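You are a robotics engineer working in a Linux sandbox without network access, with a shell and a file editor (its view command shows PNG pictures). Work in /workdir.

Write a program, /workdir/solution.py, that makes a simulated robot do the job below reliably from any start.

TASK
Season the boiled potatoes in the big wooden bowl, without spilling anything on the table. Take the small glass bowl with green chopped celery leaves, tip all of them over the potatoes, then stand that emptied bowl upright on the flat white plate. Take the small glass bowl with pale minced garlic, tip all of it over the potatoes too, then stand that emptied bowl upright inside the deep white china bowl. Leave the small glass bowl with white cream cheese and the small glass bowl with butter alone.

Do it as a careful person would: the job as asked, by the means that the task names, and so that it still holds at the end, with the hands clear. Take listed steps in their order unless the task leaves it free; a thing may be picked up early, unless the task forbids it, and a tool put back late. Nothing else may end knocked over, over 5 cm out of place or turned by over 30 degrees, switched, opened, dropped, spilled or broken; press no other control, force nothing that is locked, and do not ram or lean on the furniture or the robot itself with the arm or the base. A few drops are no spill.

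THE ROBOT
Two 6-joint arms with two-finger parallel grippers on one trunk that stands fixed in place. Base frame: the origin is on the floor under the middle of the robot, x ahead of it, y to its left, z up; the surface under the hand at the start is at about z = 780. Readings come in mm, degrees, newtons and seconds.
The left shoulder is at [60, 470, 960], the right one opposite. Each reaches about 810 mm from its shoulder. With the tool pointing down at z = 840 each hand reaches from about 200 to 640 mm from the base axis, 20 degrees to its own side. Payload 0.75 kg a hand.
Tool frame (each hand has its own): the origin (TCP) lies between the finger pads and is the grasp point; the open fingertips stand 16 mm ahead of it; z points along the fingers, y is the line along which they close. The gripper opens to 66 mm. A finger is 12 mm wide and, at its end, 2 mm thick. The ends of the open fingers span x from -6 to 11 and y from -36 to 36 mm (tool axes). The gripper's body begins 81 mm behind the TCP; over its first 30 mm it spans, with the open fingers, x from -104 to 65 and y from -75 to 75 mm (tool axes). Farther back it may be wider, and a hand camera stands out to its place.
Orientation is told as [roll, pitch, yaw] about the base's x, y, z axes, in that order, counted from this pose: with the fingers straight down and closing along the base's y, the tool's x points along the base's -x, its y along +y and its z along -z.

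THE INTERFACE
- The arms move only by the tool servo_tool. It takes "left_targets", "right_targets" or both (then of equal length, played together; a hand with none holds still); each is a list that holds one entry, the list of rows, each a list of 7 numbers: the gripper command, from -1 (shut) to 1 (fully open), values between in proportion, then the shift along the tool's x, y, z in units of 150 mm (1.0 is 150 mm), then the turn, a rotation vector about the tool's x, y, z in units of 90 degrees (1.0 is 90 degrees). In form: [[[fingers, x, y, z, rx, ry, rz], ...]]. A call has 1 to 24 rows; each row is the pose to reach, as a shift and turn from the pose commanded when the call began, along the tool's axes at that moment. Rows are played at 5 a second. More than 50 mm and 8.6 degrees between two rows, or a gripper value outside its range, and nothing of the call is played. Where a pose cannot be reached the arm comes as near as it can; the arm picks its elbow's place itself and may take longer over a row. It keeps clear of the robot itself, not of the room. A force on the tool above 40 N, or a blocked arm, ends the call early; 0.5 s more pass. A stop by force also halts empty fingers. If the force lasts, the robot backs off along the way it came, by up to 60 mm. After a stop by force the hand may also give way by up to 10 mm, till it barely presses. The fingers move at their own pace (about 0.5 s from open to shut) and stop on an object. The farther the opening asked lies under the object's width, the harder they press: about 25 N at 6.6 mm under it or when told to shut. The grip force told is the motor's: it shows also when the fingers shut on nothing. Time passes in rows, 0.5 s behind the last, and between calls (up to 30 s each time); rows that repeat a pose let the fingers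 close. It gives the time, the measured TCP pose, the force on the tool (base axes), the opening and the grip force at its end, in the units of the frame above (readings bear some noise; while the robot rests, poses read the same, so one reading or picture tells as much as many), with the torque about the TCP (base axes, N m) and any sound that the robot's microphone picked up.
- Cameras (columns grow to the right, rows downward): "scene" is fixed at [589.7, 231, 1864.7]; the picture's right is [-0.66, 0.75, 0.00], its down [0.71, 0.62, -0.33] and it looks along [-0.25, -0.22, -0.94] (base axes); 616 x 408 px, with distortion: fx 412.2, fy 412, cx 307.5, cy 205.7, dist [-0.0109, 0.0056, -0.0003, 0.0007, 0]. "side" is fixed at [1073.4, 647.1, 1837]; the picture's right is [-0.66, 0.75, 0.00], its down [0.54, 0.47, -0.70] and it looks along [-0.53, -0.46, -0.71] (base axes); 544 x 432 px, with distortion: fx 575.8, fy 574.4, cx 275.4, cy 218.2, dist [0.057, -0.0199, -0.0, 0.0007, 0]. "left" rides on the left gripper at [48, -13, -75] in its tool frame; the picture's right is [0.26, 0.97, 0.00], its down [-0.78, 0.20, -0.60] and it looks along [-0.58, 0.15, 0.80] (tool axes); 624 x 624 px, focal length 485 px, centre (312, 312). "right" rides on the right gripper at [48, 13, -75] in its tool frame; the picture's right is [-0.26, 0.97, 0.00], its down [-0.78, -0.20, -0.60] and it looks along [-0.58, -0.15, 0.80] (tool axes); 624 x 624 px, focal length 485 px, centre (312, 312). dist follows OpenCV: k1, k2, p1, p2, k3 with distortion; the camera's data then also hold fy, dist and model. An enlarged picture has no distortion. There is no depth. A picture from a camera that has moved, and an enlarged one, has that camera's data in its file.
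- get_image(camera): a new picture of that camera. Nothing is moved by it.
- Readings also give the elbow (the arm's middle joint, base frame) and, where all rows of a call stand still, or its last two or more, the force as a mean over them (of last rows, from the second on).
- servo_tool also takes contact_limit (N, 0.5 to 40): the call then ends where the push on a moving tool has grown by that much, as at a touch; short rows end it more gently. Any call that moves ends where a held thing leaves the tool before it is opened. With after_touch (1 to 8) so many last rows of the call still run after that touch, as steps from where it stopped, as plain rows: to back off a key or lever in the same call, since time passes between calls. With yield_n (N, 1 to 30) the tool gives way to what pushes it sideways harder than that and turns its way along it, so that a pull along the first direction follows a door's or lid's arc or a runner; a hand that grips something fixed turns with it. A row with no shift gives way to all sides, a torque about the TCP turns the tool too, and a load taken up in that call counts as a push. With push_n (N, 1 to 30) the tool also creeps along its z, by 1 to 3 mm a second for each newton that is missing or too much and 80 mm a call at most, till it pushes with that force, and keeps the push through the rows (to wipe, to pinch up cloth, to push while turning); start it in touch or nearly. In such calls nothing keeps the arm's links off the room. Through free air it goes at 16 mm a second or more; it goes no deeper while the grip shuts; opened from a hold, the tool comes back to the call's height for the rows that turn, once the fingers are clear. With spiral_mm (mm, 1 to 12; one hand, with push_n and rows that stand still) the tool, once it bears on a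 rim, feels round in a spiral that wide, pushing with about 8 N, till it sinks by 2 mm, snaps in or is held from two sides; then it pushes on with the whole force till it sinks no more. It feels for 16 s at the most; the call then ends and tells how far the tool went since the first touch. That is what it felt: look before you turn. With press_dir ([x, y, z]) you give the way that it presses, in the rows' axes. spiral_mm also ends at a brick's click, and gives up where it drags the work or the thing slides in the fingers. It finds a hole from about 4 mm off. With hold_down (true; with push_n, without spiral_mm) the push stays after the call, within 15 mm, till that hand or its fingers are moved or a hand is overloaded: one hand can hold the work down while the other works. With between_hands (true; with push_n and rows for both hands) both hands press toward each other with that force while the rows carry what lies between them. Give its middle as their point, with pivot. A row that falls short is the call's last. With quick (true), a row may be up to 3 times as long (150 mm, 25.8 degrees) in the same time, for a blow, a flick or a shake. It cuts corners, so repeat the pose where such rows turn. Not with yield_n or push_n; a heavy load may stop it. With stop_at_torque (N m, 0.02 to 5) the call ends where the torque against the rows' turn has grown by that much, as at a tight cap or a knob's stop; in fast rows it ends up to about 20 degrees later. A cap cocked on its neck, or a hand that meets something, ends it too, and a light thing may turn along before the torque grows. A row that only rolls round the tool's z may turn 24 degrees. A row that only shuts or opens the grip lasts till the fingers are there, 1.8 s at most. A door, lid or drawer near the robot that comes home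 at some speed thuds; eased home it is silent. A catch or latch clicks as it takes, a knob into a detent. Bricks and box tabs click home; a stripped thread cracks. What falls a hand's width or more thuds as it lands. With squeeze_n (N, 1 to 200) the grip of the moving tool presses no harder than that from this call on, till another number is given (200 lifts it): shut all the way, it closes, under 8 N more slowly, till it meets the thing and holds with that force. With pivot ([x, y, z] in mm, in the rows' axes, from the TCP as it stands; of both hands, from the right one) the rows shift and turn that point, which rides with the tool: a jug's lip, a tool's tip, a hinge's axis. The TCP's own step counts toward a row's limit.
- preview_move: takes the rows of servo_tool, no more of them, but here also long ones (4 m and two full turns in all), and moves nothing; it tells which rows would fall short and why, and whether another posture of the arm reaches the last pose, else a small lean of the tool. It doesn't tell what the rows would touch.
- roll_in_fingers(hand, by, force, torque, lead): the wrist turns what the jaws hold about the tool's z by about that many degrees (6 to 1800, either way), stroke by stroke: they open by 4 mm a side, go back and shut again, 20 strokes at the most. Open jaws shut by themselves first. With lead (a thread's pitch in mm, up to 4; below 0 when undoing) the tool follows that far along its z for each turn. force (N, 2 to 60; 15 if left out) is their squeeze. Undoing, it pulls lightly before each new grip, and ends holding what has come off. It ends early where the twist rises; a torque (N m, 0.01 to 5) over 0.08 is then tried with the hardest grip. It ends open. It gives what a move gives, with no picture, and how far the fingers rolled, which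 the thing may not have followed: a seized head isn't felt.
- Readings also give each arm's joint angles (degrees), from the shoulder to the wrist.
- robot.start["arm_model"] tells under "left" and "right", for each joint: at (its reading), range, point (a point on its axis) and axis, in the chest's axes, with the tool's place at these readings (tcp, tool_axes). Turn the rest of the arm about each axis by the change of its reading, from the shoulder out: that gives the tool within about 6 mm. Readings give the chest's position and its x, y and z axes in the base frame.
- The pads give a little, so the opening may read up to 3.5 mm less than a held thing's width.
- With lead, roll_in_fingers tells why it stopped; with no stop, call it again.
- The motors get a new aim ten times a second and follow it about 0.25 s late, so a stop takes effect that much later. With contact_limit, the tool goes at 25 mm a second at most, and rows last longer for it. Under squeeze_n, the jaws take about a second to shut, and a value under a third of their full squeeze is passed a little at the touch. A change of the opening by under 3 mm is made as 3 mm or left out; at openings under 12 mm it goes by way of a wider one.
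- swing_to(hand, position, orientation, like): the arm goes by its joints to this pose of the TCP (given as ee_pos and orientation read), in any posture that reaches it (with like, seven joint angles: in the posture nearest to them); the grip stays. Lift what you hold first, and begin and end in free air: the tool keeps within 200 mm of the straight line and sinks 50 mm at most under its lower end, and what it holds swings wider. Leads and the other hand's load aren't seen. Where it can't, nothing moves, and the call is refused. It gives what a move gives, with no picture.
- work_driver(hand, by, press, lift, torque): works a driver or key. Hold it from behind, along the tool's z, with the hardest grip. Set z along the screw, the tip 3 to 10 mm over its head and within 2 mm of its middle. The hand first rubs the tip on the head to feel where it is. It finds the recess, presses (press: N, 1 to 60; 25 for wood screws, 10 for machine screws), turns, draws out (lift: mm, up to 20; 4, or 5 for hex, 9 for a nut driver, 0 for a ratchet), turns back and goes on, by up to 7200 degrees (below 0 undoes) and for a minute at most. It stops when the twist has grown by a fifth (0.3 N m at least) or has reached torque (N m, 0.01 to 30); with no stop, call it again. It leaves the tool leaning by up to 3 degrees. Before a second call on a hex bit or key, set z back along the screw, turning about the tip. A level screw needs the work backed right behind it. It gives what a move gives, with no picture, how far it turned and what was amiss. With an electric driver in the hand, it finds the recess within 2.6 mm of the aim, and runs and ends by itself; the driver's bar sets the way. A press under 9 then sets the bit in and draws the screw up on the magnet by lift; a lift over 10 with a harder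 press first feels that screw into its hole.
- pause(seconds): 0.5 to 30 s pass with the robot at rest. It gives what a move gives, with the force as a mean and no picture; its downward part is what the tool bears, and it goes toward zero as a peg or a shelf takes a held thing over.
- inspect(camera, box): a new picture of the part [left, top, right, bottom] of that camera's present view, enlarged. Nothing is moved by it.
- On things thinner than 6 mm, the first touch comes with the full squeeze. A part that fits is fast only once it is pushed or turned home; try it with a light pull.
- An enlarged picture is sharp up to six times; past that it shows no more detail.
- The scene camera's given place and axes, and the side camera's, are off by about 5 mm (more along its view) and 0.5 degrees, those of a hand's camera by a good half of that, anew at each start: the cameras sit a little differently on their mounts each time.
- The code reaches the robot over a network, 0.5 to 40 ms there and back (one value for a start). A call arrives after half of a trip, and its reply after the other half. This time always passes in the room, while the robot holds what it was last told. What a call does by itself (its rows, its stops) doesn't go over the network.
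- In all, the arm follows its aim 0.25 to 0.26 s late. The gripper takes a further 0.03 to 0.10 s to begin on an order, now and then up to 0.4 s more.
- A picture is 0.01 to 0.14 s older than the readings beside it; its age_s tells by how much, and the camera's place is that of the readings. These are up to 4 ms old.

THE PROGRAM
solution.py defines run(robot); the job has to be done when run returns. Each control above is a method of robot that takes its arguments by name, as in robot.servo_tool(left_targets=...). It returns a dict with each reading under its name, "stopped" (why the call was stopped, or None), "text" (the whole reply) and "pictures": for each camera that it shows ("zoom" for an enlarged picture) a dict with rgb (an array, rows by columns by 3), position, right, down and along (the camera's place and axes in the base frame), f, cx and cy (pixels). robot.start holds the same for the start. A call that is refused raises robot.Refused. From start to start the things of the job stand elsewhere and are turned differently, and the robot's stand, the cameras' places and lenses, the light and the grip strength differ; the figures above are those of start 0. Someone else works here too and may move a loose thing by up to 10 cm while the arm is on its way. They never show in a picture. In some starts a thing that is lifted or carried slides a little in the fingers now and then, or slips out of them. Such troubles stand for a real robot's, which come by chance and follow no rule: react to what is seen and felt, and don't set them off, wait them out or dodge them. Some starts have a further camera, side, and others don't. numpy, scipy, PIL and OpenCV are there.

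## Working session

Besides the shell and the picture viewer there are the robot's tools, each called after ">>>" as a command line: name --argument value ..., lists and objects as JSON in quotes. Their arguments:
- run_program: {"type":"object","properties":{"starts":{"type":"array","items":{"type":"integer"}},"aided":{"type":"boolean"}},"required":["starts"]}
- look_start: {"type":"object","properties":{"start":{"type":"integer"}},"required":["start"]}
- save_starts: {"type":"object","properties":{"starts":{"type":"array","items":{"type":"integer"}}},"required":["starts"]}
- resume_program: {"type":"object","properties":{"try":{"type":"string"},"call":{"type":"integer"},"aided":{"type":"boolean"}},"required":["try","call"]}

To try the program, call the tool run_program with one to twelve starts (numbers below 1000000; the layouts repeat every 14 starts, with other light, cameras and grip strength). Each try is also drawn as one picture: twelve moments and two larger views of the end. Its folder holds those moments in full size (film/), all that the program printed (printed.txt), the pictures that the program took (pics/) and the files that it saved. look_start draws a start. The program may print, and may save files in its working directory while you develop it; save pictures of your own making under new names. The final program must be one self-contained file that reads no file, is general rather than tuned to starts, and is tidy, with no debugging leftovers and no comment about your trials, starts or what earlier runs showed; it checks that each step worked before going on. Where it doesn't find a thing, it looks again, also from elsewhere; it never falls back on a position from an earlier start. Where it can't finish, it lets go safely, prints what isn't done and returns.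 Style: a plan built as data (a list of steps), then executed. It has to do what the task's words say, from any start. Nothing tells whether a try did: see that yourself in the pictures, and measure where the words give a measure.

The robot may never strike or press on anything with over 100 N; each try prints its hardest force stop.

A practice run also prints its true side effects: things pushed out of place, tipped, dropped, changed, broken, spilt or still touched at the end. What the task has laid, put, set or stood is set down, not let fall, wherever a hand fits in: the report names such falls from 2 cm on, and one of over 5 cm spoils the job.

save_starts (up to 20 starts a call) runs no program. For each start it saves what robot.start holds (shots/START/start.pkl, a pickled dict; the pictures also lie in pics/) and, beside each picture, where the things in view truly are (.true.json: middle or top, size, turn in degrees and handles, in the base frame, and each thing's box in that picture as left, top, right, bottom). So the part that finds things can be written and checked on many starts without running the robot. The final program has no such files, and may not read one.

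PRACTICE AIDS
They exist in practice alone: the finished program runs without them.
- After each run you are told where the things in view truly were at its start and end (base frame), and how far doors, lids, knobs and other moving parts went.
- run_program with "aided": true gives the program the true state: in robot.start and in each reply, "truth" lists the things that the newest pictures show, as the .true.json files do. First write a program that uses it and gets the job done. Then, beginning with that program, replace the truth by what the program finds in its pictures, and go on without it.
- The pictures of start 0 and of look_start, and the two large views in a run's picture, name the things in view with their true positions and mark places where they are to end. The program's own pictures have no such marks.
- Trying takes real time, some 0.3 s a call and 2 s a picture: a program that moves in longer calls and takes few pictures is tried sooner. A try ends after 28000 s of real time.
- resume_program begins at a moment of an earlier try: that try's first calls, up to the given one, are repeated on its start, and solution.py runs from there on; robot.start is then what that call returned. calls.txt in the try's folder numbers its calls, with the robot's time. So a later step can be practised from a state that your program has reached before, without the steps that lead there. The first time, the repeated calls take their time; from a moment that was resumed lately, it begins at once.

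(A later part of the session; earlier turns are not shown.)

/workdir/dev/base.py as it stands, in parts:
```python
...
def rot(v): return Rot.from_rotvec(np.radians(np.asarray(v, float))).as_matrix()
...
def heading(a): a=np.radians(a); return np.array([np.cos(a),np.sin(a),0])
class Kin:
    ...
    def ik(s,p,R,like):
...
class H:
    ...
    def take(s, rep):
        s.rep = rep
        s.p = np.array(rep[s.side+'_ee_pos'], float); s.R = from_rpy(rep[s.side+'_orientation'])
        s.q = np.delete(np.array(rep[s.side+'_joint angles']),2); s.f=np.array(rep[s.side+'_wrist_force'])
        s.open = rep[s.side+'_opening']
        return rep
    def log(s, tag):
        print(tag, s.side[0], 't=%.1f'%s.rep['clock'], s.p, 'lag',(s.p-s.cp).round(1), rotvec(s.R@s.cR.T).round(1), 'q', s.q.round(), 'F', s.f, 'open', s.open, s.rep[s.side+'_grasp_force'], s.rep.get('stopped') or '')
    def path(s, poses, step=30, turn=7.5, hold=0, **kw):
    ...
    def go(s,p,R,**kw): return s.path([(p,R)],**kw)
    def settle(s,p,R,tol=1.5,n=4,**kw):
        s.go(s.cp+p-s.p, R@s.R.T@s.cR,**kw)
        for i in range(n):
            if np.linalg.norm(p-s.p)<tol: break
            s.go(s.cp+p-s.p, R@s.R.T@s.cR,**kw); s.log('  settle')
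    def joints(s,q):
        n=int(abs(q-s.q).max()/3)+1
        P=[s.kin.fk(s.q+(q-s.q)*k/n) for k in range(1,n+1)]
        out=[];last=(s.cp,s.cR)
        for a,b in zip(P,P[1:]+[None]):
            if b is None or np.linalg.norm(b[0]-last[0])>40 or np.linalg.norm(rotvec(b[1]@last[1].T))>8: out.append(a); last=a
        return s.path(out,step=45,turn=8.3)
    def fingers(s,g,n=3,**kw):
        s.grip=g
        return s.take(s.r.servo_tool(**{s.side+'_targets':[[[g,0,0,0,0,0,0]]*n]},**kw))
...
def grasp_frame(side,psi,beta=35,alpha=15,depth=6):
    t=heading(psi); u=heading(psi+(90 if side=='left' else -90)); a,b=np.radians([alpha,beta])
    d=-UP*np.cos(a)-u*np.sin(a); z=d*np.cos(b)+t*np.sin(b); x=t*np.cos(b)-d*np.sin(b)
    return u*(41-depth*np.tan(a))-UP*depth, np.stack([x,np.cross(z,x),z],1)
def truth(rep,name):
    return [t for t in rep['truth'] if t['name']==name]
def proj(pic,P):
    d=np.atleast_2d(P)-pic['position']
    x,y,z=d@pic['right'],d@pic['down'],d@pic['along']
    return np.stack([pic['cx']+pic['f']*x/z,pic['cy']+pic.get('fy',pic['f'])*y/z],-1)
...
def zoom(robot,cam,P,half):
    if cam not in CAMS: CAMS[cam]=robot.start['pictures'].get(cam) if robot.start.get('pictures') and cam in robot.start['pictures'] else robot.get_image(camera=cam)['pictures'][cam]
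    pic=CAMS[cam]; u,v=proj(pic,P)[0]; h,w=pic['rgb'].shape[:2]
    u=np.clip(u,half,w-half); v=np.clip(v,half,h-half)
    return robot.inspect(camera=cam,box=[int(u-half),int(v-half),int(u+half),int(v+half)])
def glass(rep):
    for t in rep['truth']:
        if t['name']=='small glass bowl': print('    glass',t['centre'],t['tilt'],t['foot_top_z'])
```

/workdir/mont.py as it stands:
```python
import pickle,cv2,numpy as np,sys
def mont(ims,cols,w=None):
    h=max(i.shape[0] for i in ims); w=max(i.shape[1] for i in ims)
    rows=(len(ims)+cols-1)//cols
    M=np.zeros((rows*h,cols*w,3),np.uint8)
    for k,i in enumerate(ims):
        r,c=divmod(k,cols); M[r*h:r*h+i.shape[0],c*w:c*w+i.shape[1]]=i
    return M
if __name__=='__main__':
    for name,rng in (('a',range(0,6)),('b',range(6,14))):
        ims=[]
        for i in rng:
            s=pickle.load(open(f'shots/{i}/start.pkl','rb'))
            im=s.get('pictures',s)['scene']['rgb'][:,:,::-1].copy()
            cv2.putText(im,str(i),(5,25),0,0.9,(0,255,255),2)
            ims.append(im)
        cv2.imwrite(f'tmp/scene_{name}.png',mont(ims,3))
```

```bash
cd /workdir; cat > dev/e2.py <<'E'
def run(robot):
    np.set_printoptions(suppress=True,linewidth=200)
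    T=robot.start['truth']
    G=sorted([np.array(t['centre']) for t in T if t['name']=='small glass bowl'],key=lambda c:c[1])
    wood=np.array(truth(robot.start,'wooden bowl')[0]['centre'])
    for side,c,psi,sg,goal,zb in (('right',G[0],50,1,'side plate',789),('left',G[-1],-55,-1,'serving dish',791)):
        h=H(robot,side); c=c+[0,0,21]
        o,Rg=grasp_frame(side,psi); cb=Rg.T@(-o); ab=Rg.T@UP
        q=h.kin.ik(c+o+[0,0,120],Rg,np.array([0,0,0,30,50,100.])); print(q)
        h.joints(q); h.log('hover'); robot.get_image(camera=side)
        h.grip=0.1
        h.go(c+o+[0,0,45],Rg); h.log('near'); h.settle(c+o+[0,0,40],Rg); robot.get_image(camera=side)
        h.settle(c+o,Rg); h.log('at'); robot.get_image(camera=side); zoom(robot,'side',c,40)
        h.fingers(-1,5); h.log('shut'); glass(robot.get_image(camera=side)); zoom(robot,'side',c,40)
        h.go(h.cp+[0,0,120],h.cR); h.log('lift'); glass(robot.get_image(camera=side)); zoom(robot,'side',c+[0,0,130],70)
        for rho,lift,back,z in ((0,0,90,945),(30,5,70,945),(60,15,45,940),(75,20,35,935),(90,25,25,935),(105,30,15,935),(120,35,5,935),(150,50,0,935),(170,60,0,945)):
            R=rot(heading(psi-90)*lift)@Rg@rot([0,0,-sg*rho]); ax=R@ab
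            p=np.array([*wood[:2],z])-heading(psi)*back-R@cb
            h.go(p,R); h.log('pour %d'%rho)
            if rho>=60: glass(robot.get_image(camera=side))
            if rho in(90,120,170): zoom(robot,'side',wood+[0,0,100],90)
        P=[]
        for rho,lift,back,z in ((150,50,0,945),(120,35,5,945),(90,25,25,950),(60,15,45,960),(30,5,70,960),(0,0,90,960)):
            R=rot(heading(psi-90)*lift)@Rg@rot([0,0,-sg*rho])
            P.append((np.array([*wood[:2],z])-heading(psi)*back-R@cb,R))
        h.path(P); h.log('back')
        g=np.array([*truth(robot.start,goal)[0]['centre'][:2],zb+42])
        o2,R2=grasp_frame(side,sg*70)
        h.go(g+o2+[0,0,130],R2); h.log('over'); robot.get_image(camera=side)
        h.go(g+o2+[0,0,60],R2); h.settle(g+o2+[0,0,50],R2); glass(robot.get_image(camera=side))
        h.settle(g+o2+[0,0,15],R2); glass(robot.get_image(camera=side))
        for k in range(7):
            h.go(h.cp-[0,0,4],h.cR,hold=2); h.log('down'); print('      ',h.rep[side+'_wrist_torque'])
        glass(robot.get_image(camera=side)); zoom(robot,'side',g,60)
        h.fingers(-0.3,4); h.log('open'); glass(robot.get_image(camera=side))
        h.go(h.cp+[0,0,130],h.cR); h.log('up'); glass(robot.get_image(camera=side))
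    zoom(robot,'scene',wood,80)
E
cat dev/base.py dev/e2.py > solution.py
```

```text
(no output)
```

>>> run_program --starts '[0]' --aided true

```text
start 0: the program ran to its end; ended at 101 s after 121 calls; force stops 0; side effects: none; picture: runs/003_start0/film.png
truly, at the start (base frame, mm): small glass bowl middle [550.0, -230.0, 801.0], turned -90.0 degrees; wooden bowl middle [530.0, 0.0, 822.0], turned -90.0 degrees; side plate middle [388.0, -296.0, 790.0], turned 93.0 degrees; small glass bowl middle [541.0, 316.0, 801.0], turned -7.0 degrees; serving dish middle [371.0, 265.0, 814.0], turned 61.0 degrees; serving spoon middle [434.0, -4.0, 845.0], turned -134.0 degrees; potato piece middle [457.0, 11.0, 798.0], turned -89.0 degrees; potato piece middle [481.0, -2.0, 815.0], turned -97.0 degrees; potato piece middle [471.0, 25.0, 795.0], turned -89.0 degrees; potato piece middle [473.0, -19.0, 798.0], turned -93.0 degrees; potato piece middle [487.0, -59.0, 800.0], turned -90.0 degrees; potato piece middle [509.0, -40.0, 814.0], turned -89.0 degrees; potato piece middle [520.0, 45.0, 814.0], turned -86.0 degrees; potato piece middle [482.0, 5.0, 796.0], turned -92.0 degrees; potato piece middle [504.0, -75.0, 801.0], turned -92.0 degrees; potato piece middle [502.0, 24.0, 797.0], turned -91.0 degrees
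truly, at the end (base frame, mm): small glass bowl middle [393.0, -290.0, 807.0], turned -71.0 degrees; wooden bowl middle [530.0, 0.0, 822.0], turned -90.0 degrees; side plate middle [388.0, -296.0, 790.0], turned 93.0 degrees; small glass bowl middle [381.0, 270.0, 809.0], turned -18.0 degrees; serving dish middle [379.0, 272.0, 814.0], turned 64.0 degrees; potato piece middle [539.0, -93.0, 807.0], turned -90.0 degrees; potato piece middle [504.0, -75.0, 801.0], turned -92.0 degrees; potato piece middle [551.0, 69.0, 803.0], turned -93.0 degrees; potato piece middle [487.0, -59.0, 800.0], turned -90.0 degrees; potato piece middle [520.0, 45.0, 814.0], turned -86.0 degrees; potato piece middle [548.0, -81.0, 802.0], turned -95.0 degrees; potato piece middle [520.0, -65.0, 793.0], turned -90.0 degrees; potato piece middle [531.0, -61.0, 814.0], turned -86.0 degrees; serving spoon middle [434.0, -4.0, 845.0], turned -134.0 degrees; potato piece middle [528.0, 42.0, 796.0], turned -89.0 degrees; potato piece middle [582.0, 70.0, 805.0], turned -91.0 degrees
 -2.5  4.2] open 4.0 24.8 
    glass [393.0, -290.0, 807.0] 0 [786.0, 828.0]
    glass [539.0, -17.0, 968.0] 133 [909.0, 1027.0]
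back l t=83.9 [510.   93.9 933.5] lag [ -0.6  -2.4 -20.5] [ 0.5  1.5 -0.4] q [ 31.  32.  75.  34.  51. 144.] F [ 18.5 -12.   -3.6] open 4.0 24.8 
over l t=85.8 [409.7 275.1 949.1] lag [ 1.7 -3.4 -7.9] [-0.4  1.2  0. ] q [ 12.   7. 111.  44.  62. 105.] F [15.1 -2.9 -4.1] open 4.0 25.0 
    glass [393.0, -290.0, 807.0] 0 [786.0, 828.0]
    glass [375.0, 265.0, 857.0] 5 [832.0, 883.0]
  settle l t=89.6 [407.1 277.7 841.4] lag [ 0.2 -4.2  5.2] [-0.9 -0.4 -0.2] q [ 11.  19. 119.  54.  48.  86.] F [-0.2 -1.3  4.5] open 4.0 25.0 
    glass [393.0, -290.0, 807.0] 0 [786.0, 828.0]
    glass [374.0, 263.0, 823.0] 5 [797.0, 849.0]
down l t=90.7 [408.  277.5 839.1] lag [ 1.1 -4.4  6.9] [-1.1 -0.4 -0.1] q [ 11.  20. 119.  55.  48.  86.] F [-2.8  0.5  8.3] open 4.0 25.1 
       [0.05, 0.13, -0.21]
down l t=91.9 [408.2 277.5 834.3] lag [ 1.3 -4.4  6.1] [-1.  -0.5 -0.2] q [ 11.  20. 119.  55.  47.  85.] F [-0.3  0.8  6.1] open 4.0 25.4 
       [0.02, 0.13, -0.23]
down l t=93.0 [409.7 276.6 833.7] lag [ 2.8 -5.3  9.5] [-1.4 -0.8  0.1] q [ 11.  21. 119.  56.  47.  84.] F [-0.1  0.6 11.3] open 4.0 25.1 
       [0.08, 0.28, -0.26]
down l t=94.1 [411.4 277.3 832.9] lag [ 4.5 -4.6 12.7] [-1.6 -0.8  0.5] q [ 11.  21. 119.  57.  47.  84.] F [-5.5  2.5 15.1] open 4.0 25.0 
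       [0.16, 0.36, -0.28]
down l t=95.2 [412.6 277.8 831.7] lag [ 5.7 -4.1 15.5] [-1.8 -1.2  0.6] q [ 11.  21. 119.  57.  46.  83.] F [-3.5  4.4 19.6] open 4.1 25.1 
       [0.16, 0.44, -0.29]
down l t=96.3 [415.  278.1 830.1] lag [ 8.1 -3.8 17.9] [-1.9 -1.5  1. ] q [ 11.  21. 119.  58.  46.  82.] F [-5.7  5.1 21.9] open 4.9 24.9 
       [0.22, 0.47, -0.28]
down l t=97.5 [416.2 278.2 828.8] lag [ 9.3 -3.7 20.6] [-2.1 -1.8  1.1] q [ 11.  22. 119.  59.  46.  82.] F [-8.5  5.2 25.4] open 5.2 25.4 
       [0.21, 0.41, -0.27]
    glass [393.0, -290.0, 807.0] 0 [786.0, 828.0]
    glass [381.0, 262.0, 818.0] 6 [791.0, 845.0]
open l t=99.0 [412.1 278.1 814.8] lag [ 5.2 -3.8  6.6] [-1.  -0.9  0.3] q [ 11.  24. 119.  58.  45.  81.] F [3.1 0.7 5.6] open 23.2 0.1 
    glass [393.0, -290.0, 807.0] 0 [786.0, 828.0]
    glass [383.0, 269.0, 822.0] 24 [778.0, 865.0]
up l t=100.6 [407.2 281.1 928.6] lag [ 0.3 -0.8 -9.6] [-0.4  1.6  0. ] q [ 11.   9. 113.  44.  60. 103.] F [-1.   0.2 -8.5] open 23.2 0.1 
    glass [393.0, -290.0, 807.0] 0 [786.0, 828.0]
    glass [381.0, 270.0, 809.0] 0 [788.0, 830.0]
```

```bash
cd /workdir; head -75 runs/003_start0/printed.txt | cut -c1-170; ls runs/003_start0/pics | grep png | tr '\n' ' '; python3 -c "
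import cv2,glob
from mont import mont
fs=sorted(glob.glob('runs/003_start0/pics/*zoom*.png'))
ims=[cv2.resize(cv2.imread(f),None,fx=0.72,fy=0.72,interpolation=cv2.INTER_AREA) for f in fs]
cv2.imwrite('tmp/m.png',mont(ims,5))"
```

```text
[ 11.74683366  30.60971093  77.59402441  38.66316185  56.60809583 128.98854998]
hover r t=5.3 [ 579.4 -252.6  939.9] lag [-0.8  2.7  3.9] [ 0.3 -0.3  0.8] q [ 12.  30.  77.  39.  57. 128.] F [1.8 0.5 5.2] open 66.1 0.1 
near r t=6.6 [ 580.7 -252.9  867.3] lag [0.5 2.4 6.3] [0.7 0.  0.3] q [ 12.  36.  82.  45.  49. 120.] F [2.2 1.2 5.6] open 36.0 0.0 
  settle r t=9.0 [ 580.  -255.2  812.8] lag [2.4 3.5 3.3] [0.9 0.2 0.3] q [ 12.  42.  83.  48.  44. 114.] F [ 5.2 -0.3  3.2] open 36.0 0.0 
  settle r t=9.7 [ 577.3 -256.3  808.9] lag [-0.5  2.5 -3.8] [0.7 0.8 0. ] q [ 12.  42.  84.  48.  44. 114.] F [ 9.3  1.9 -0.1] open 36.0 0.1 
  settle r t=10.4 [ 576.3 -256.6  808.4] lag [ -4.4   1.2 -11.4] [0.3 1.4 0.3] q [ 12.  42.  84.  48.  44. 114.] F [-4.4  0.3 -3.7] open 36.0 0.1 
  settle r t=11.1 [ 577.6 -256.4  810.3] lag [ -6.9   0.1 -17.1] [ 0.1  2.1 -0. ] q [ 12.  42.  84.  48.  44. 114.] F [-4.  -0.4 -6.8] open 36.0 0.1 
at r t=11.1 [ 577.6 -256.4  810.3] lag [ -6.9   0.1 -17.1] [ 0.1  2.1 -0. ] q [ 12.  42.  84.  48.  44. 114.] F [-4.  -0.4 -6.8] open 36.0 0.1 
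shut r t=12.9 [ 578.2 -255.1  811.6] lag [ -6.3   1.4 -15.8] [0.4 1.9 0.1] q [ 12.  42.  84.  49.  44. 114.] F [6.2 2.1 0.1] open 6.1 25.0 
    glass [549.0, -229.0, 802.0] 1 [780.0, 824.0]
    glass [541.0, 316.0, 801.0] 0 [780.0, 822.0]
lift r t=14.3 [ 580.6 -256.4  924.8] lag [ -3.9   0.1 -22.6] [0.4 2.5 0.1] q [ 12.  32.  78.  39.  57. 129.] F [ 1.4  1.4 -9.6] open 6.1 25.5 
    glass [551.0, -233.0, 914.0] 0 [893.0, 936.0]
    glass [541.0, 316.0, 801.0] 0 [780.0, 822.0]
pour 0 r t=16.2 [499.1 -97.1 922.6] lag [ -3.2  -2.8 -16.4] [-1.   2.   0.1] q [ 33.  30.  81.  32.  44. 149.] F [-1.4 -2.  -5.2] open 6.1 25.5 
pour 30 r t=17.8 [520.8 -69.2 953.3] lag [-1.6 -4.2  0.5] [-0.   0.7 -0. ] q [ 34.  32.  74.  35.  43. 119.] F [-15.6 -11.   -0.6] open 6.1 25.1 
pour 60 r t=19.3 [531.6 -36.3 965.7] lag [-0.9 -3.5  1.3] [-0.   0.3 -0.1] q [36. 33. 74. 46. 34. 78.] F [-9.2 -7.7  2.1] open 6.1 24.5 
    glass [512.0, -33.0, 931.0] 47 [873.0, 988.0]
    glass [541.0, 316.0, 801.0] 0 [780.0, 822.0]
pour 75 r t=20.4 [532.  -21.5 971.6] lag [ 0.6 -1.2  5.4] [ 0.3 -0.1  0.1] q [36. 33. 76. 56. 29. 54.] F [2.5 0.  5.3] open 6.1 24.7 
    glass [520.0, -19.0, 933.0] 61 [870.0, 997.0]
    glass [541.0, 316.0, 801.0] 0 [780.0, 822.0]
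pour 90 r t=21.6 [528.9  -9.2 975.3] lag [ 1.  -0.2  4.4] [ 0.3  0.2 -0.1] q [38. 34. 78. 68. 25. 26.] F [3.  0.9 5. ] open 6.1 24.7 
    glass [526.0, -6.0, 937.0] 74 [872.0, 1002.0]
    glass [541.0, 316.0, 801.0] 0 [780.0, 822.0]
pour 105 r t=22.7 [523.9   0.8 977.2] lag [ 0.7 -0.2  4.5] [ 0.4  0.1 -0. ] q [39. 34. 80. 86. 23. -7.] F [4.2 0.9 2.9] open 6.1 24.7 
    glass [532.0, 6.0, 943.0] 87 [881.0, 1006.0]
    glass [541.0, 316.0, 801.0] 0 [780.0, 822.0]
pour 120 r t=24.0 [521.4   8.6 978.2] lag [ 3.3 -1.5  6.9] [ 0.3 -0.2 -0.2] q [ 40.  34.  82. 106.  23. -42.] F [1.2 1.7 4.2] open 6.1 25.2 
    glass [540.0, 15.0, 952.0] 100 [891.0, 1013.0]
    glass [541.0, 316.0, 801.0] 0 [780.0, 822.0]
pour 150 r t=25.6 [502.4  13.3 965.3] lag [1.8 0.1 6.8] [ 0.4  0.2 -0.1] q [  41.   37.   91.  146.   39. -114.] F [1.5 1.6 5.7] open 6.1 25.4 
    glass [537.0, 20.0, 962.0] 124 [913.0, 1011.0]
    glass [541.0, 316.0, 801.0] 0 [780.0, 822.0]
pour 170 r t=26.9 [494.9  15.1 959.1] lag [1.1 1.2 5. ] [ 0.2  0.4 -0.1] q [  42.   42.   92.  154.   52. -144.] F [-1.8 -0.8  4.9] open 6.1 25.3 
    glass [532.0, 19.0, 971.0] 133 [913.0, 1029.0]
    glass [541.0, 316.0, 801.0] 0 [780.0, 822.0]
back r t=33.8 [502.2 -91.9 934.6] lag [ -0.1   2.4 -19.4] [-0.8  1.3  0.6] q [ 33.  30.  79.  32.  46. 150.] F [17.5 11.9 -3.3] open 5.9 25.1 
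over r t=35.9 [ 425.8 -306.9  946.2] lag [ 0.8  2.6 -8.8] [ 0.6  1.3 -0.1] q [  6.   9. 109.  43.  65. 101.] F [15.1  2.  -5. ] open 6.1 25.1 
    glass [392.0, -295.0, 869.0] 3 [845.0, 894.0]
    glass [541.0, 316.0, 801.0] 0 [780.0, 822.0]
    glass [392.0, -294.0, 833.0] 3 [808.0, 857.0]
    glass [541.0, 316.0, 801.0] 0 [780.0, 822.0]
down r t=39.9 [ 424.4 -309.1  833.8] lag [1.1 2.1 4.3] [ 0.6 -0.4 -0. ] q [  6.  22. 116.  52.  50.  84.] F [ 0.2 -1.8  5.4] open 5.9 25.6 
       [0.1, 0.24, 0.28]
down r t=41.0 [ 424.3 -309.2  830.2] lag [1.  2.  4.7] [ 0.6 -0.5  0.1] q [  6.  22. 117.  52.  50.  83.] F [ 1.8 -0.2  5.2] open 5.9 25.4 
       [0.1, 0.25, 0.28]
down r t=42.1 [ 423.8 -308.6  824.2] lag [0.5 2.6 2.7] [ 0.6 -0.2  0.1] q [  6.  23. 117.  53.  50.  82.] F [-6.1  0.   4.5] open 5.9 24.8 
       [-0.03, 0.0, 0.14]
down r t=43.3 [ 423.8 -308.2  821.3] lag [0.5 3.  3.8] [ 0.8 -0.3  0.3] q [  6.  24. 117.  53.  50.  82.] F [-0.9  0.   5. ] open 5.9 24.9 
       [0.12, 0.25, 0.26]
down r t=44.4 [ 423.9 -308.3  817.2] lag [0.6 2.9 3.7] [ 0.8 -0.4  0.4] q [  6.  24. 117.  53.  49.  81.] F [-0.2 -1.9  5.7] open 5.9 25.5 
       [0.15, 0.25, 0.25]
down r t=45.5 [ 424.  -308.1  814.3] lag [0.7 3.1 4.8] [ 0.8 -0.3  0.2] q [  6.  25. 117.  54.  49.  80.] F [-1.9 -0.6  7.1] open 5.9 24.7 
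       [0.12, 0.37, 0.32]
down r t=46.6 [ 425.4 -308.4  813.5] lag [2.1 2.8 8. ] [ 1.1 -0.5 -0.2] q [  6.  25. 117.  54.  49.  80.] F [-0.7 -2.5 12.8] open 5.9 24.9 
       [0.03, 0.57, 0.31]
    glass [393.0, -292.0, 808.0] 4 [784.0, 833.0]
    glass [541.0, 316.0, 801.0] 0 [780.0, 822.0]
open r t=48.2 [ 424.3 -308.9  810.4] lag [1.  2.3 4.9] [ 1.  -0.2 -0.1] q [  6.  26. 117.  54.  48.  80.] F [0.2 0.1 6.6] open 23.0 0.0 
    glass [393.0, -290.0, 807.0] 0 [786.0, 828.0]
    glass [541.0, 316.0, 801.0] 0 [780.0, 822.0]
up r t=49.7 [ 419.2 -309.4  923.6] lag [ -4.1   1.8 -11.9] [ 0.7  1.9 -0.2] q [  6.  11. 112.  43.  63. 100.] F [  0.7   0.4 -10.4] open 23.0 0.0 
    glass [393.0, -290.0, 807.0] 0 [786.0, 828.0]
    glass [541.0, 316.0, 801.0] 0 [780.0, 822.0]
[  1.59036159  29.32253923  79.81547643  40.33421378  65.06495568 115.63241968]
hover l t=54.3 [572.6 335.3 940.2] lag [-0.7 -3.3  4.2] [-0.5 -0.3 -0.6] q [  2.  29.  80.  41.  66. 115.] F [2.3 0.1 5.8] open 66.1 0.1 
near l t=55.4 [574.8 335.9 866.9] lag [ 1.5 -2.7  5.9] [-0.7 -0.1 -0.3] q [  2.  36.  84.  45.  58. 107.] F [ 3.9 -0.2  4.9] open 36.0 0.1 
  settle l t=56.9 [572.7 338.  853.6] lag [ 1.3 -4.6  2.5] [-1.1  0.  -0. ] q [  2.  36.  85.  45.  56. 106.] F [ 5.3 -0.9  3.1] open 36.0 0.2 
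  settle l t=57.6 [571.8 340.6 852. ] lag [-0.2 -2.6 -1.5] [-0.7  0.3 -0.1] q [  2.  36.  85.  44.  56. 107.] F [-3.6 -0.2  2.3] open 36.0 0.1 
  settle l t=58.3 [571.9 339.6 852.4] lag [-1.5 -1.6 -5.1] [-0.5  0.8 -0. ] q [  2.  36.  85.  45.  56. 106.] F [-10.1  -0.2   0.7] open 36.0 0.0 
  settle l t=59.0 [571.7 338.7 853. ] lag [-3.1 -1.5 -8.1] [-0.3  1.2 -0.1] q [  2.  36.  85.  45.  56. 107.] F [-4.7  0.6 -0.7] open 36.0 0.1 
  settle l t=60.7 [573.4 338.6 815.9] lag [ 1.1 -3.1  4.1] [-0.8 -0.4 -0.3] q [  2.  40.  86.  48.  52. 101.] F [3.3 0.  5.4] open 36.0 0.0 
at l t=60.7 [573.4 338.6 815.9] lag [ 1.1 -3.1  4.1] [-0.8 -0.4 -0.3] q [  2.  40.  86.  48.  52. 101.] F [3.3 0.  5.4] open 36.0 0.0 
shut l t=62.5 [573.2 338.4 815.6] lag [ 0.9 -3.3  3.8] [-1.  -0.2  0. ] q [  2.  40.  86.  48.  52. 102.] F [2.6 0.7 5.8] open 4.7 25.1 
000_left.png 000_right.png 000_scene.png 000_side.png 003_right.png 006_right.png 013_right.png 014_zoom.png 016_right.png 017_zoom.png 019_right.png 020_zoom.png 025_right.png 027_right.png 030_right.png 031_zoom.png 033_right.png 035_right.png 036_zoom.png 038_right.png 041_right.png 042_zoom.png 047_right.png 051_right.png 053_right.png 062_right.png 063_zoom.png 065_right.png 068_right.png 070_left.png 078_left.png 082_left.png 083_zoom.png 085_left.png 086_zoom.png 088_left.png 089_zoom.png 094_left.png 096_left.png 099_left.png 100_zoom.png 102_left.png 104_left.png 105_zoom.png 107_left.png 110_left.png 111_zoom.png 116_left.png 120_left.png 123_left.png 132_left.png 133_zoom.png 136_left.png 138_left.png 139_zoom.png 
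```

View /workdir/tmp/m.png

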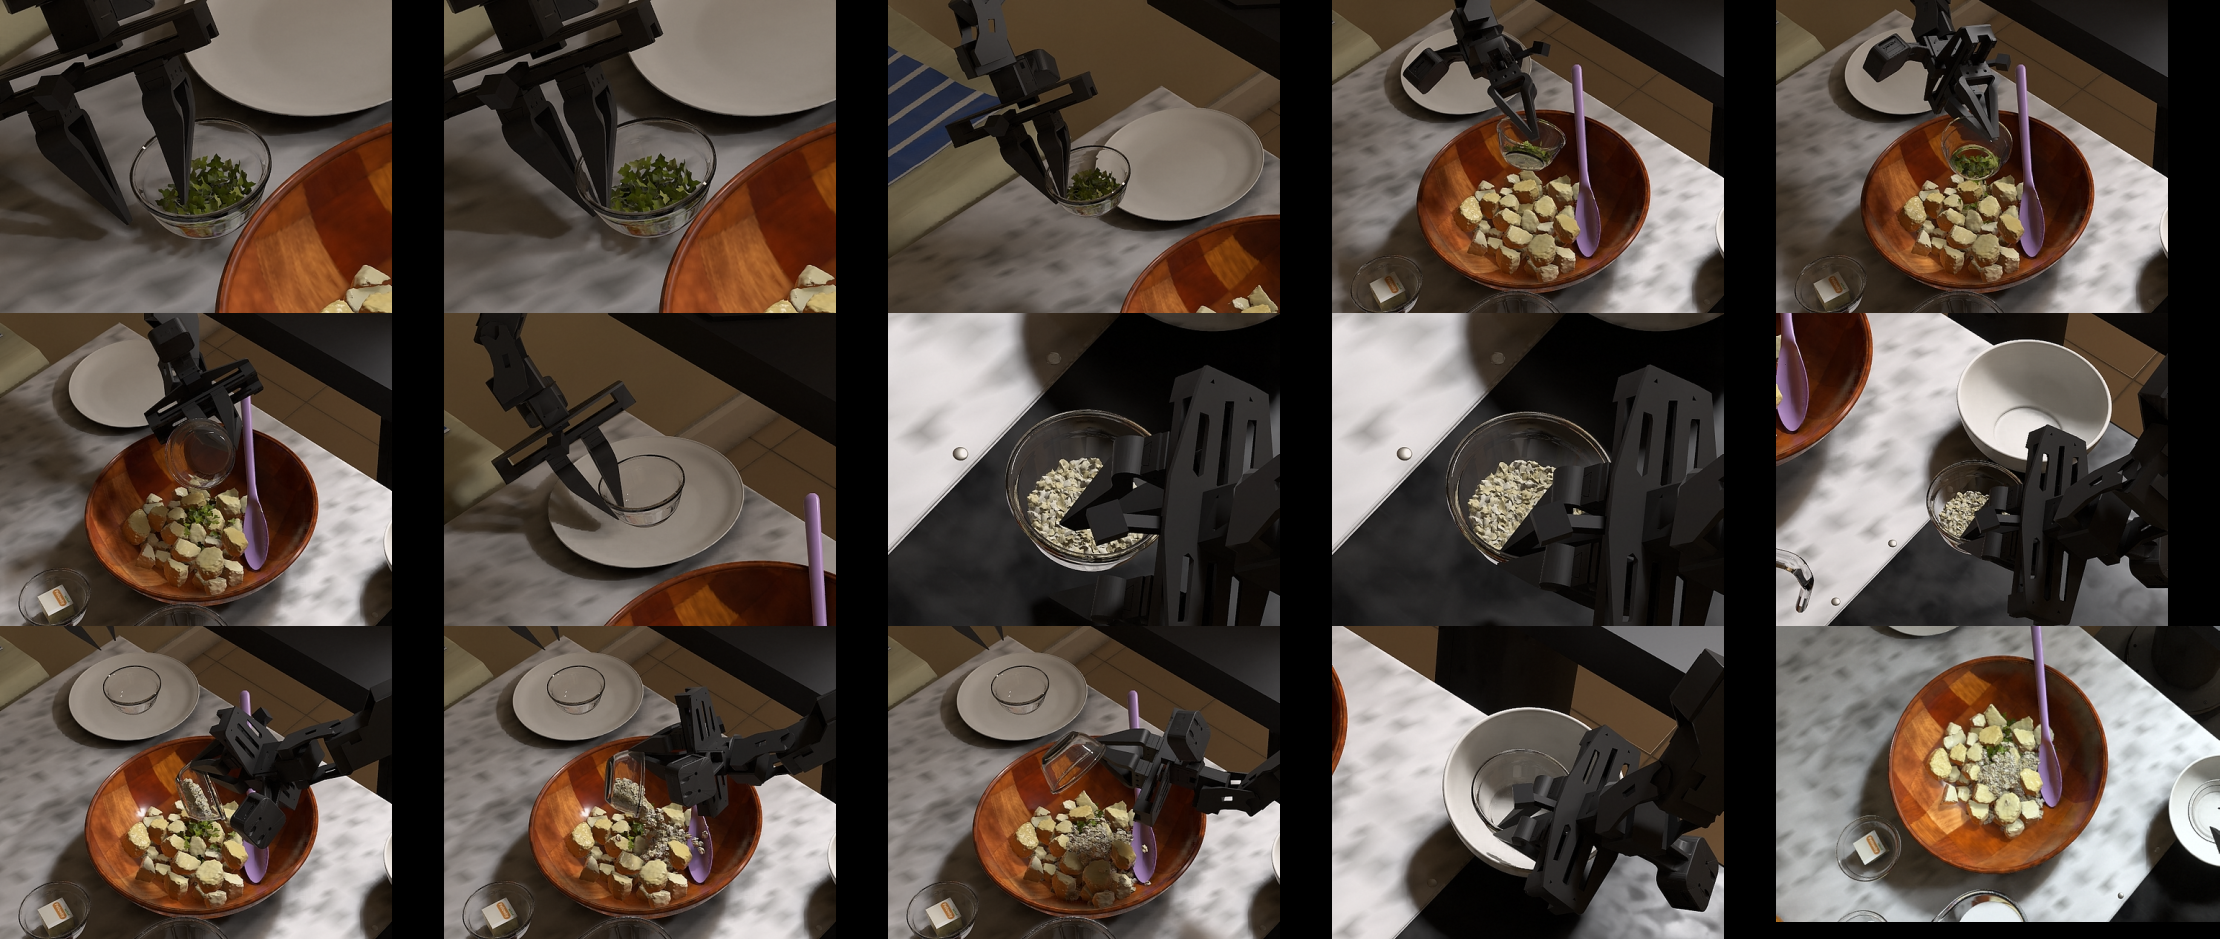

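```bash
cd /workdir; python3 -c "
import cv2,glob
from mont import mont
fs='003_right 006_right 013_right 019_right 033_right 035_right 038_right 047_right 051_right 062_right 078_left 088_left 102_left 104_left 107_left 116_left 120_left 123_left 132_left 136_left'.split()
ims=[cv2.putText(cv2.resize(cv2.imread('runs/003_start0/pics/'+f+'.png'),(400,400),interpolation=cv2.INTER_AREA),f,(5,390),0,0.6,(0,255,255),1) for f in fs]
cv2.imwrite('tmp/m.png',mont(ims,5))"; sed -n 76,100p runs/003_start0/printed.txt | cut -c1-170 | grep -v 393.0
```

```text
    glass [543.0, 316.0, 801.0] 2 [779.0, 824.0]
lift l t=63.9 [568.3 341.1 909.3] lag [ -4.   -0.6 -22.5] [-0.8  2.5 -0.5] q [  1.  32.  81.  41.  64. 114.] F [ -0.9  -0.3 -10.4] open 4.0 24.7 
    glass [539.0, 319.0, 892.0] 3 [868.0, 916.0]
pour 0 l t=66.2 [505.1  97.6 940. ] lag [-5.5  1.3  1. ] [-0.2  0.6 -0.2] q [ 31.  30.  78.  35.  49. 143.] F [-15.4   9.5  -1.2] open 4.0 25.1 
pour 30 l t=67.8 [526.1  67.8 952.8] lag [-2.   2.4 -0. ] [0.1 0.6 0.2] q [ 32.  34.  70.  37.  48. 114.] F [-17.8  11.9  -2.4] open 4.0 24.5 
pour 60 l t=69.4 [535.9  35.  964. ] lag [ 0.5  2.5 -0.4] [ 0.2  0.3 -0.2] q [34. 36. 70. 48. 40. 73.] F [-8.3  6.1  2.2] open 4.0 24.6 
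    glass [525.0, 32.0, 925.0] 52 [865.0, 985.0]
pour 75 l t=70.6 [533.8  19.5 967.4] lag [ 0.7 -0.6  1.2] [-0.   0.4 -0.1] q [35. 36. 72. 57. 35. 50.] F [ 5.5 -3.4  3.4] open 4.0 24.9 
    glass [533.0, 18.0, 927.0] 65 [862.0, 991.0]
pour 90 l t=71.8 [529.7   9.7 964.3] lag [ 1.   0.5 -6.6] [ 0.1  0.6 -0.1] q [36. 36. 75. 69. 31. 22.] F [ 8.5 -5.2  1.5] open 4.0 24.8 
    glass [539.0, 9.0, 924.0] 78 [860.0, 989.0]
pour 105 l t=72.9 [523.9  -1.1 964.3] lag [ 0.8 -0.7 -8.4] [0.2 0.9 0.2] q [37. 36. 78. 84. 28. -7.] F [10.2 -5.8 -1.2] open 4.0 24.8 
    glass [544.0, -2.0, 927.0] 90 [866.0, 988.0]
pour 120 l t=74.1 [520.3  -8.5 970.5] lag [ 3.   0.5 -0.8] [0.  0.5 0.3] q [ 38.  36.  80.  99.  29. -37.] F [ 5.6 -4.1  0.6] open 4.0 25.2 
    glass [550.0, -11.0, 940.0] 102 [879.0, 1001.0]
pour 150 l t=75.7 [500.6 -10.8 964.1] lag [ 1.  -0.2  5.6] [-0.3  0.1  0.2] q [  39.   38.   90.  136.   42. -107.] F [ 3.5 -2.1  3.8] open 4.0 24.9 
    glass [544.0, -16.0, 955.0] 125 [904.0, 1006.0]
```

View /workdir/tmp/m.png

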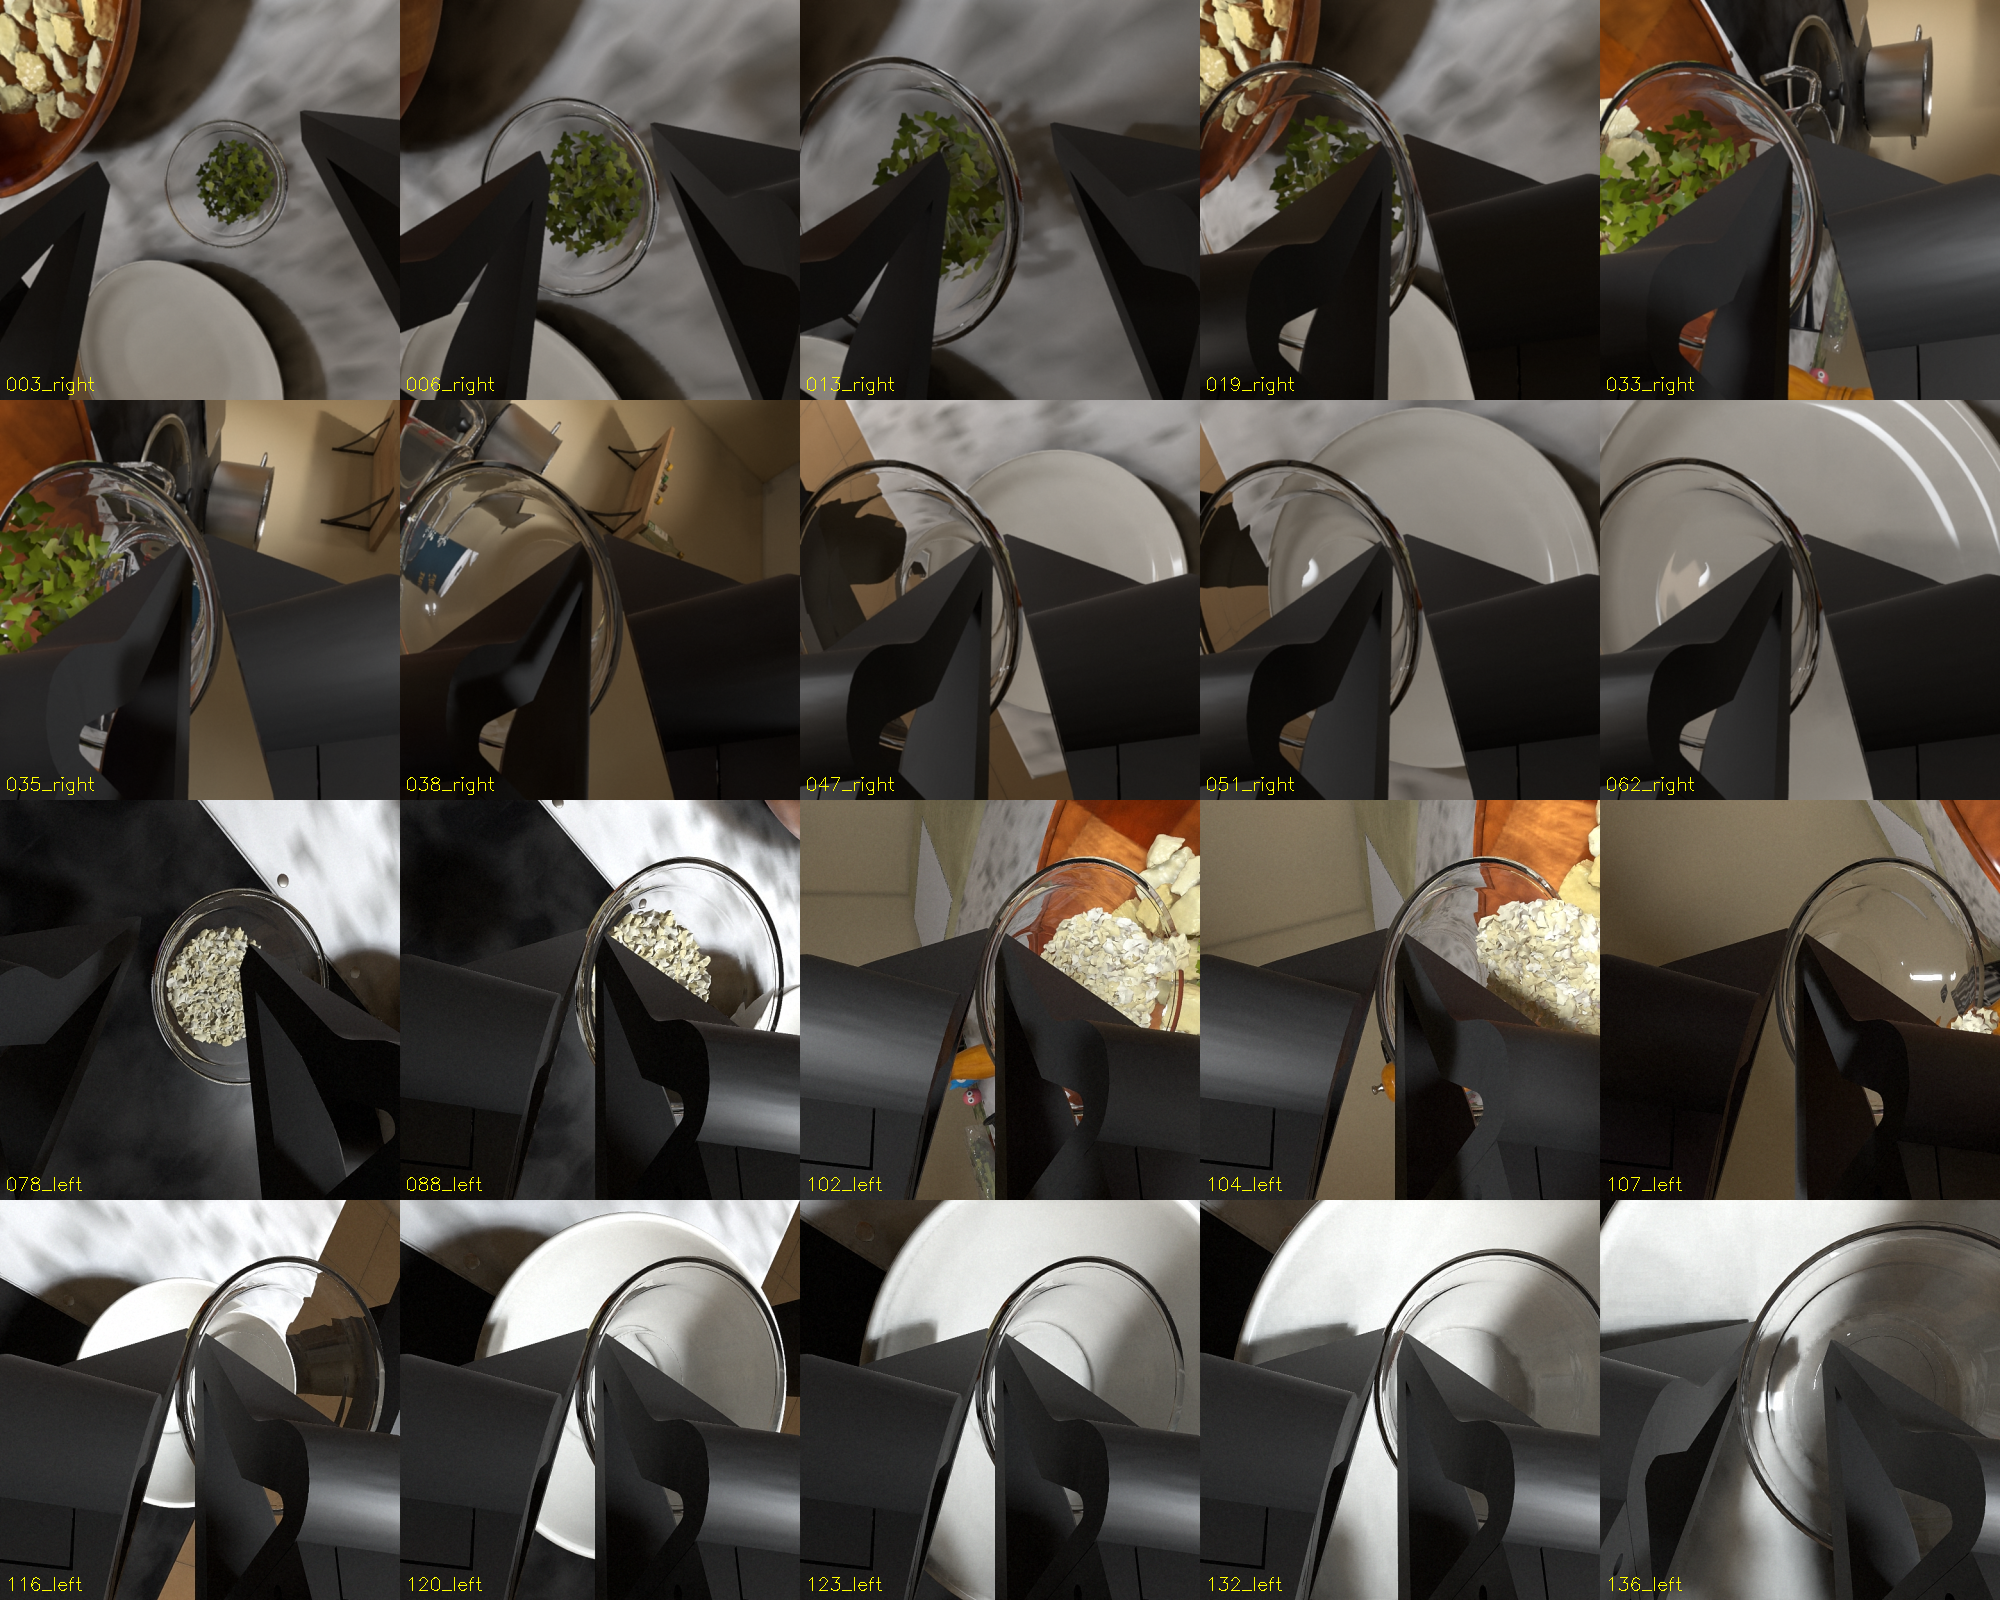

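```bash
cd /workdir; cat > dev/collect.py <<'E'
def run(robot):
    np.set_printoptions(suppress=True,linewidth=200)
    D={'start':{k:v for k,v in robot.start.items() if k!='pictures'},'pics':[]}
    def keep(tag,rep,cam):
        p=dict(rep['pictures'][cam]); D['pics'].append((tag,p,{k:v for k,v in rep.items() if k not in('pictures','text')})); return rep
    hs={s:H(robot,s) for s in('right','left')}
    for s,h in hs.items():
        h.take(hs['right'].rep)
        h.joints(np.array([-30,5,75,0,100,60.]))
    rep=keep('scene',robot.get_image(camera='scene'),'scene'); pic=rep['pictures']['scene']
    T=rep['truth']
    for x in (360,640):
        for y in (-300,30,360):
            P=np.array([[x+a*215,y+b*215,810] for a,b in((1,0),(-1,0),(0,1),(0,-1),(.8,.8),(.8,-.8),(-.8,.8),(-.8,-.8))]); uv=proj(pic,P)
            lo=np.clip(uv.min(0),0,[606,398]); hi=np.clip(uv.max(0),10,[616,408])
            keep('tile',robot.inspect(camera='scene',box=[int(v) for v in(*lo,*hi)]),'zoom')
    G=sorted([np.array(t['centre']) for t in T if t['name']=='small glass bowl'],key=lambda c:c[1])
    for side,c,psi in (('right',G[0],50),('left',G[-1],-55)):
        h=hs[side]; c=c+[0,0,21]
        o,Rg=grasp_frame(side,psi)
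        q=h.kin.ik(c+o+[0,0,110],Rg,np.array([0,0,0,30,50,100.]))
        if q is None: continue
        h.joints(q); rep=keep('hover',robot.get_image(camera=side),side)
        G2=[np.array(t['centre']) for t in rep['truth'] if t['name']=='small glass bowl']
        c=min(G2,key=lambda g:np.linalg.norm(g-c))+[0,0,21]
        h.grip=0.1
        h.go(c+o+[0,0,45],Rg); keep('near',robot.get_image(camera=side),side)
        h.go(c+o+[0,0,150],Rg); h.joints(np.array([-30,5,75,0,100,60.]))
    keep('scene',robot.get_image(camera='scene'),'scene')
    pickle.dump(D,open('data.pkl','wb'))
E
cat dev/base.py dev/collect.py > solution.py
```

```text
(no output)
```

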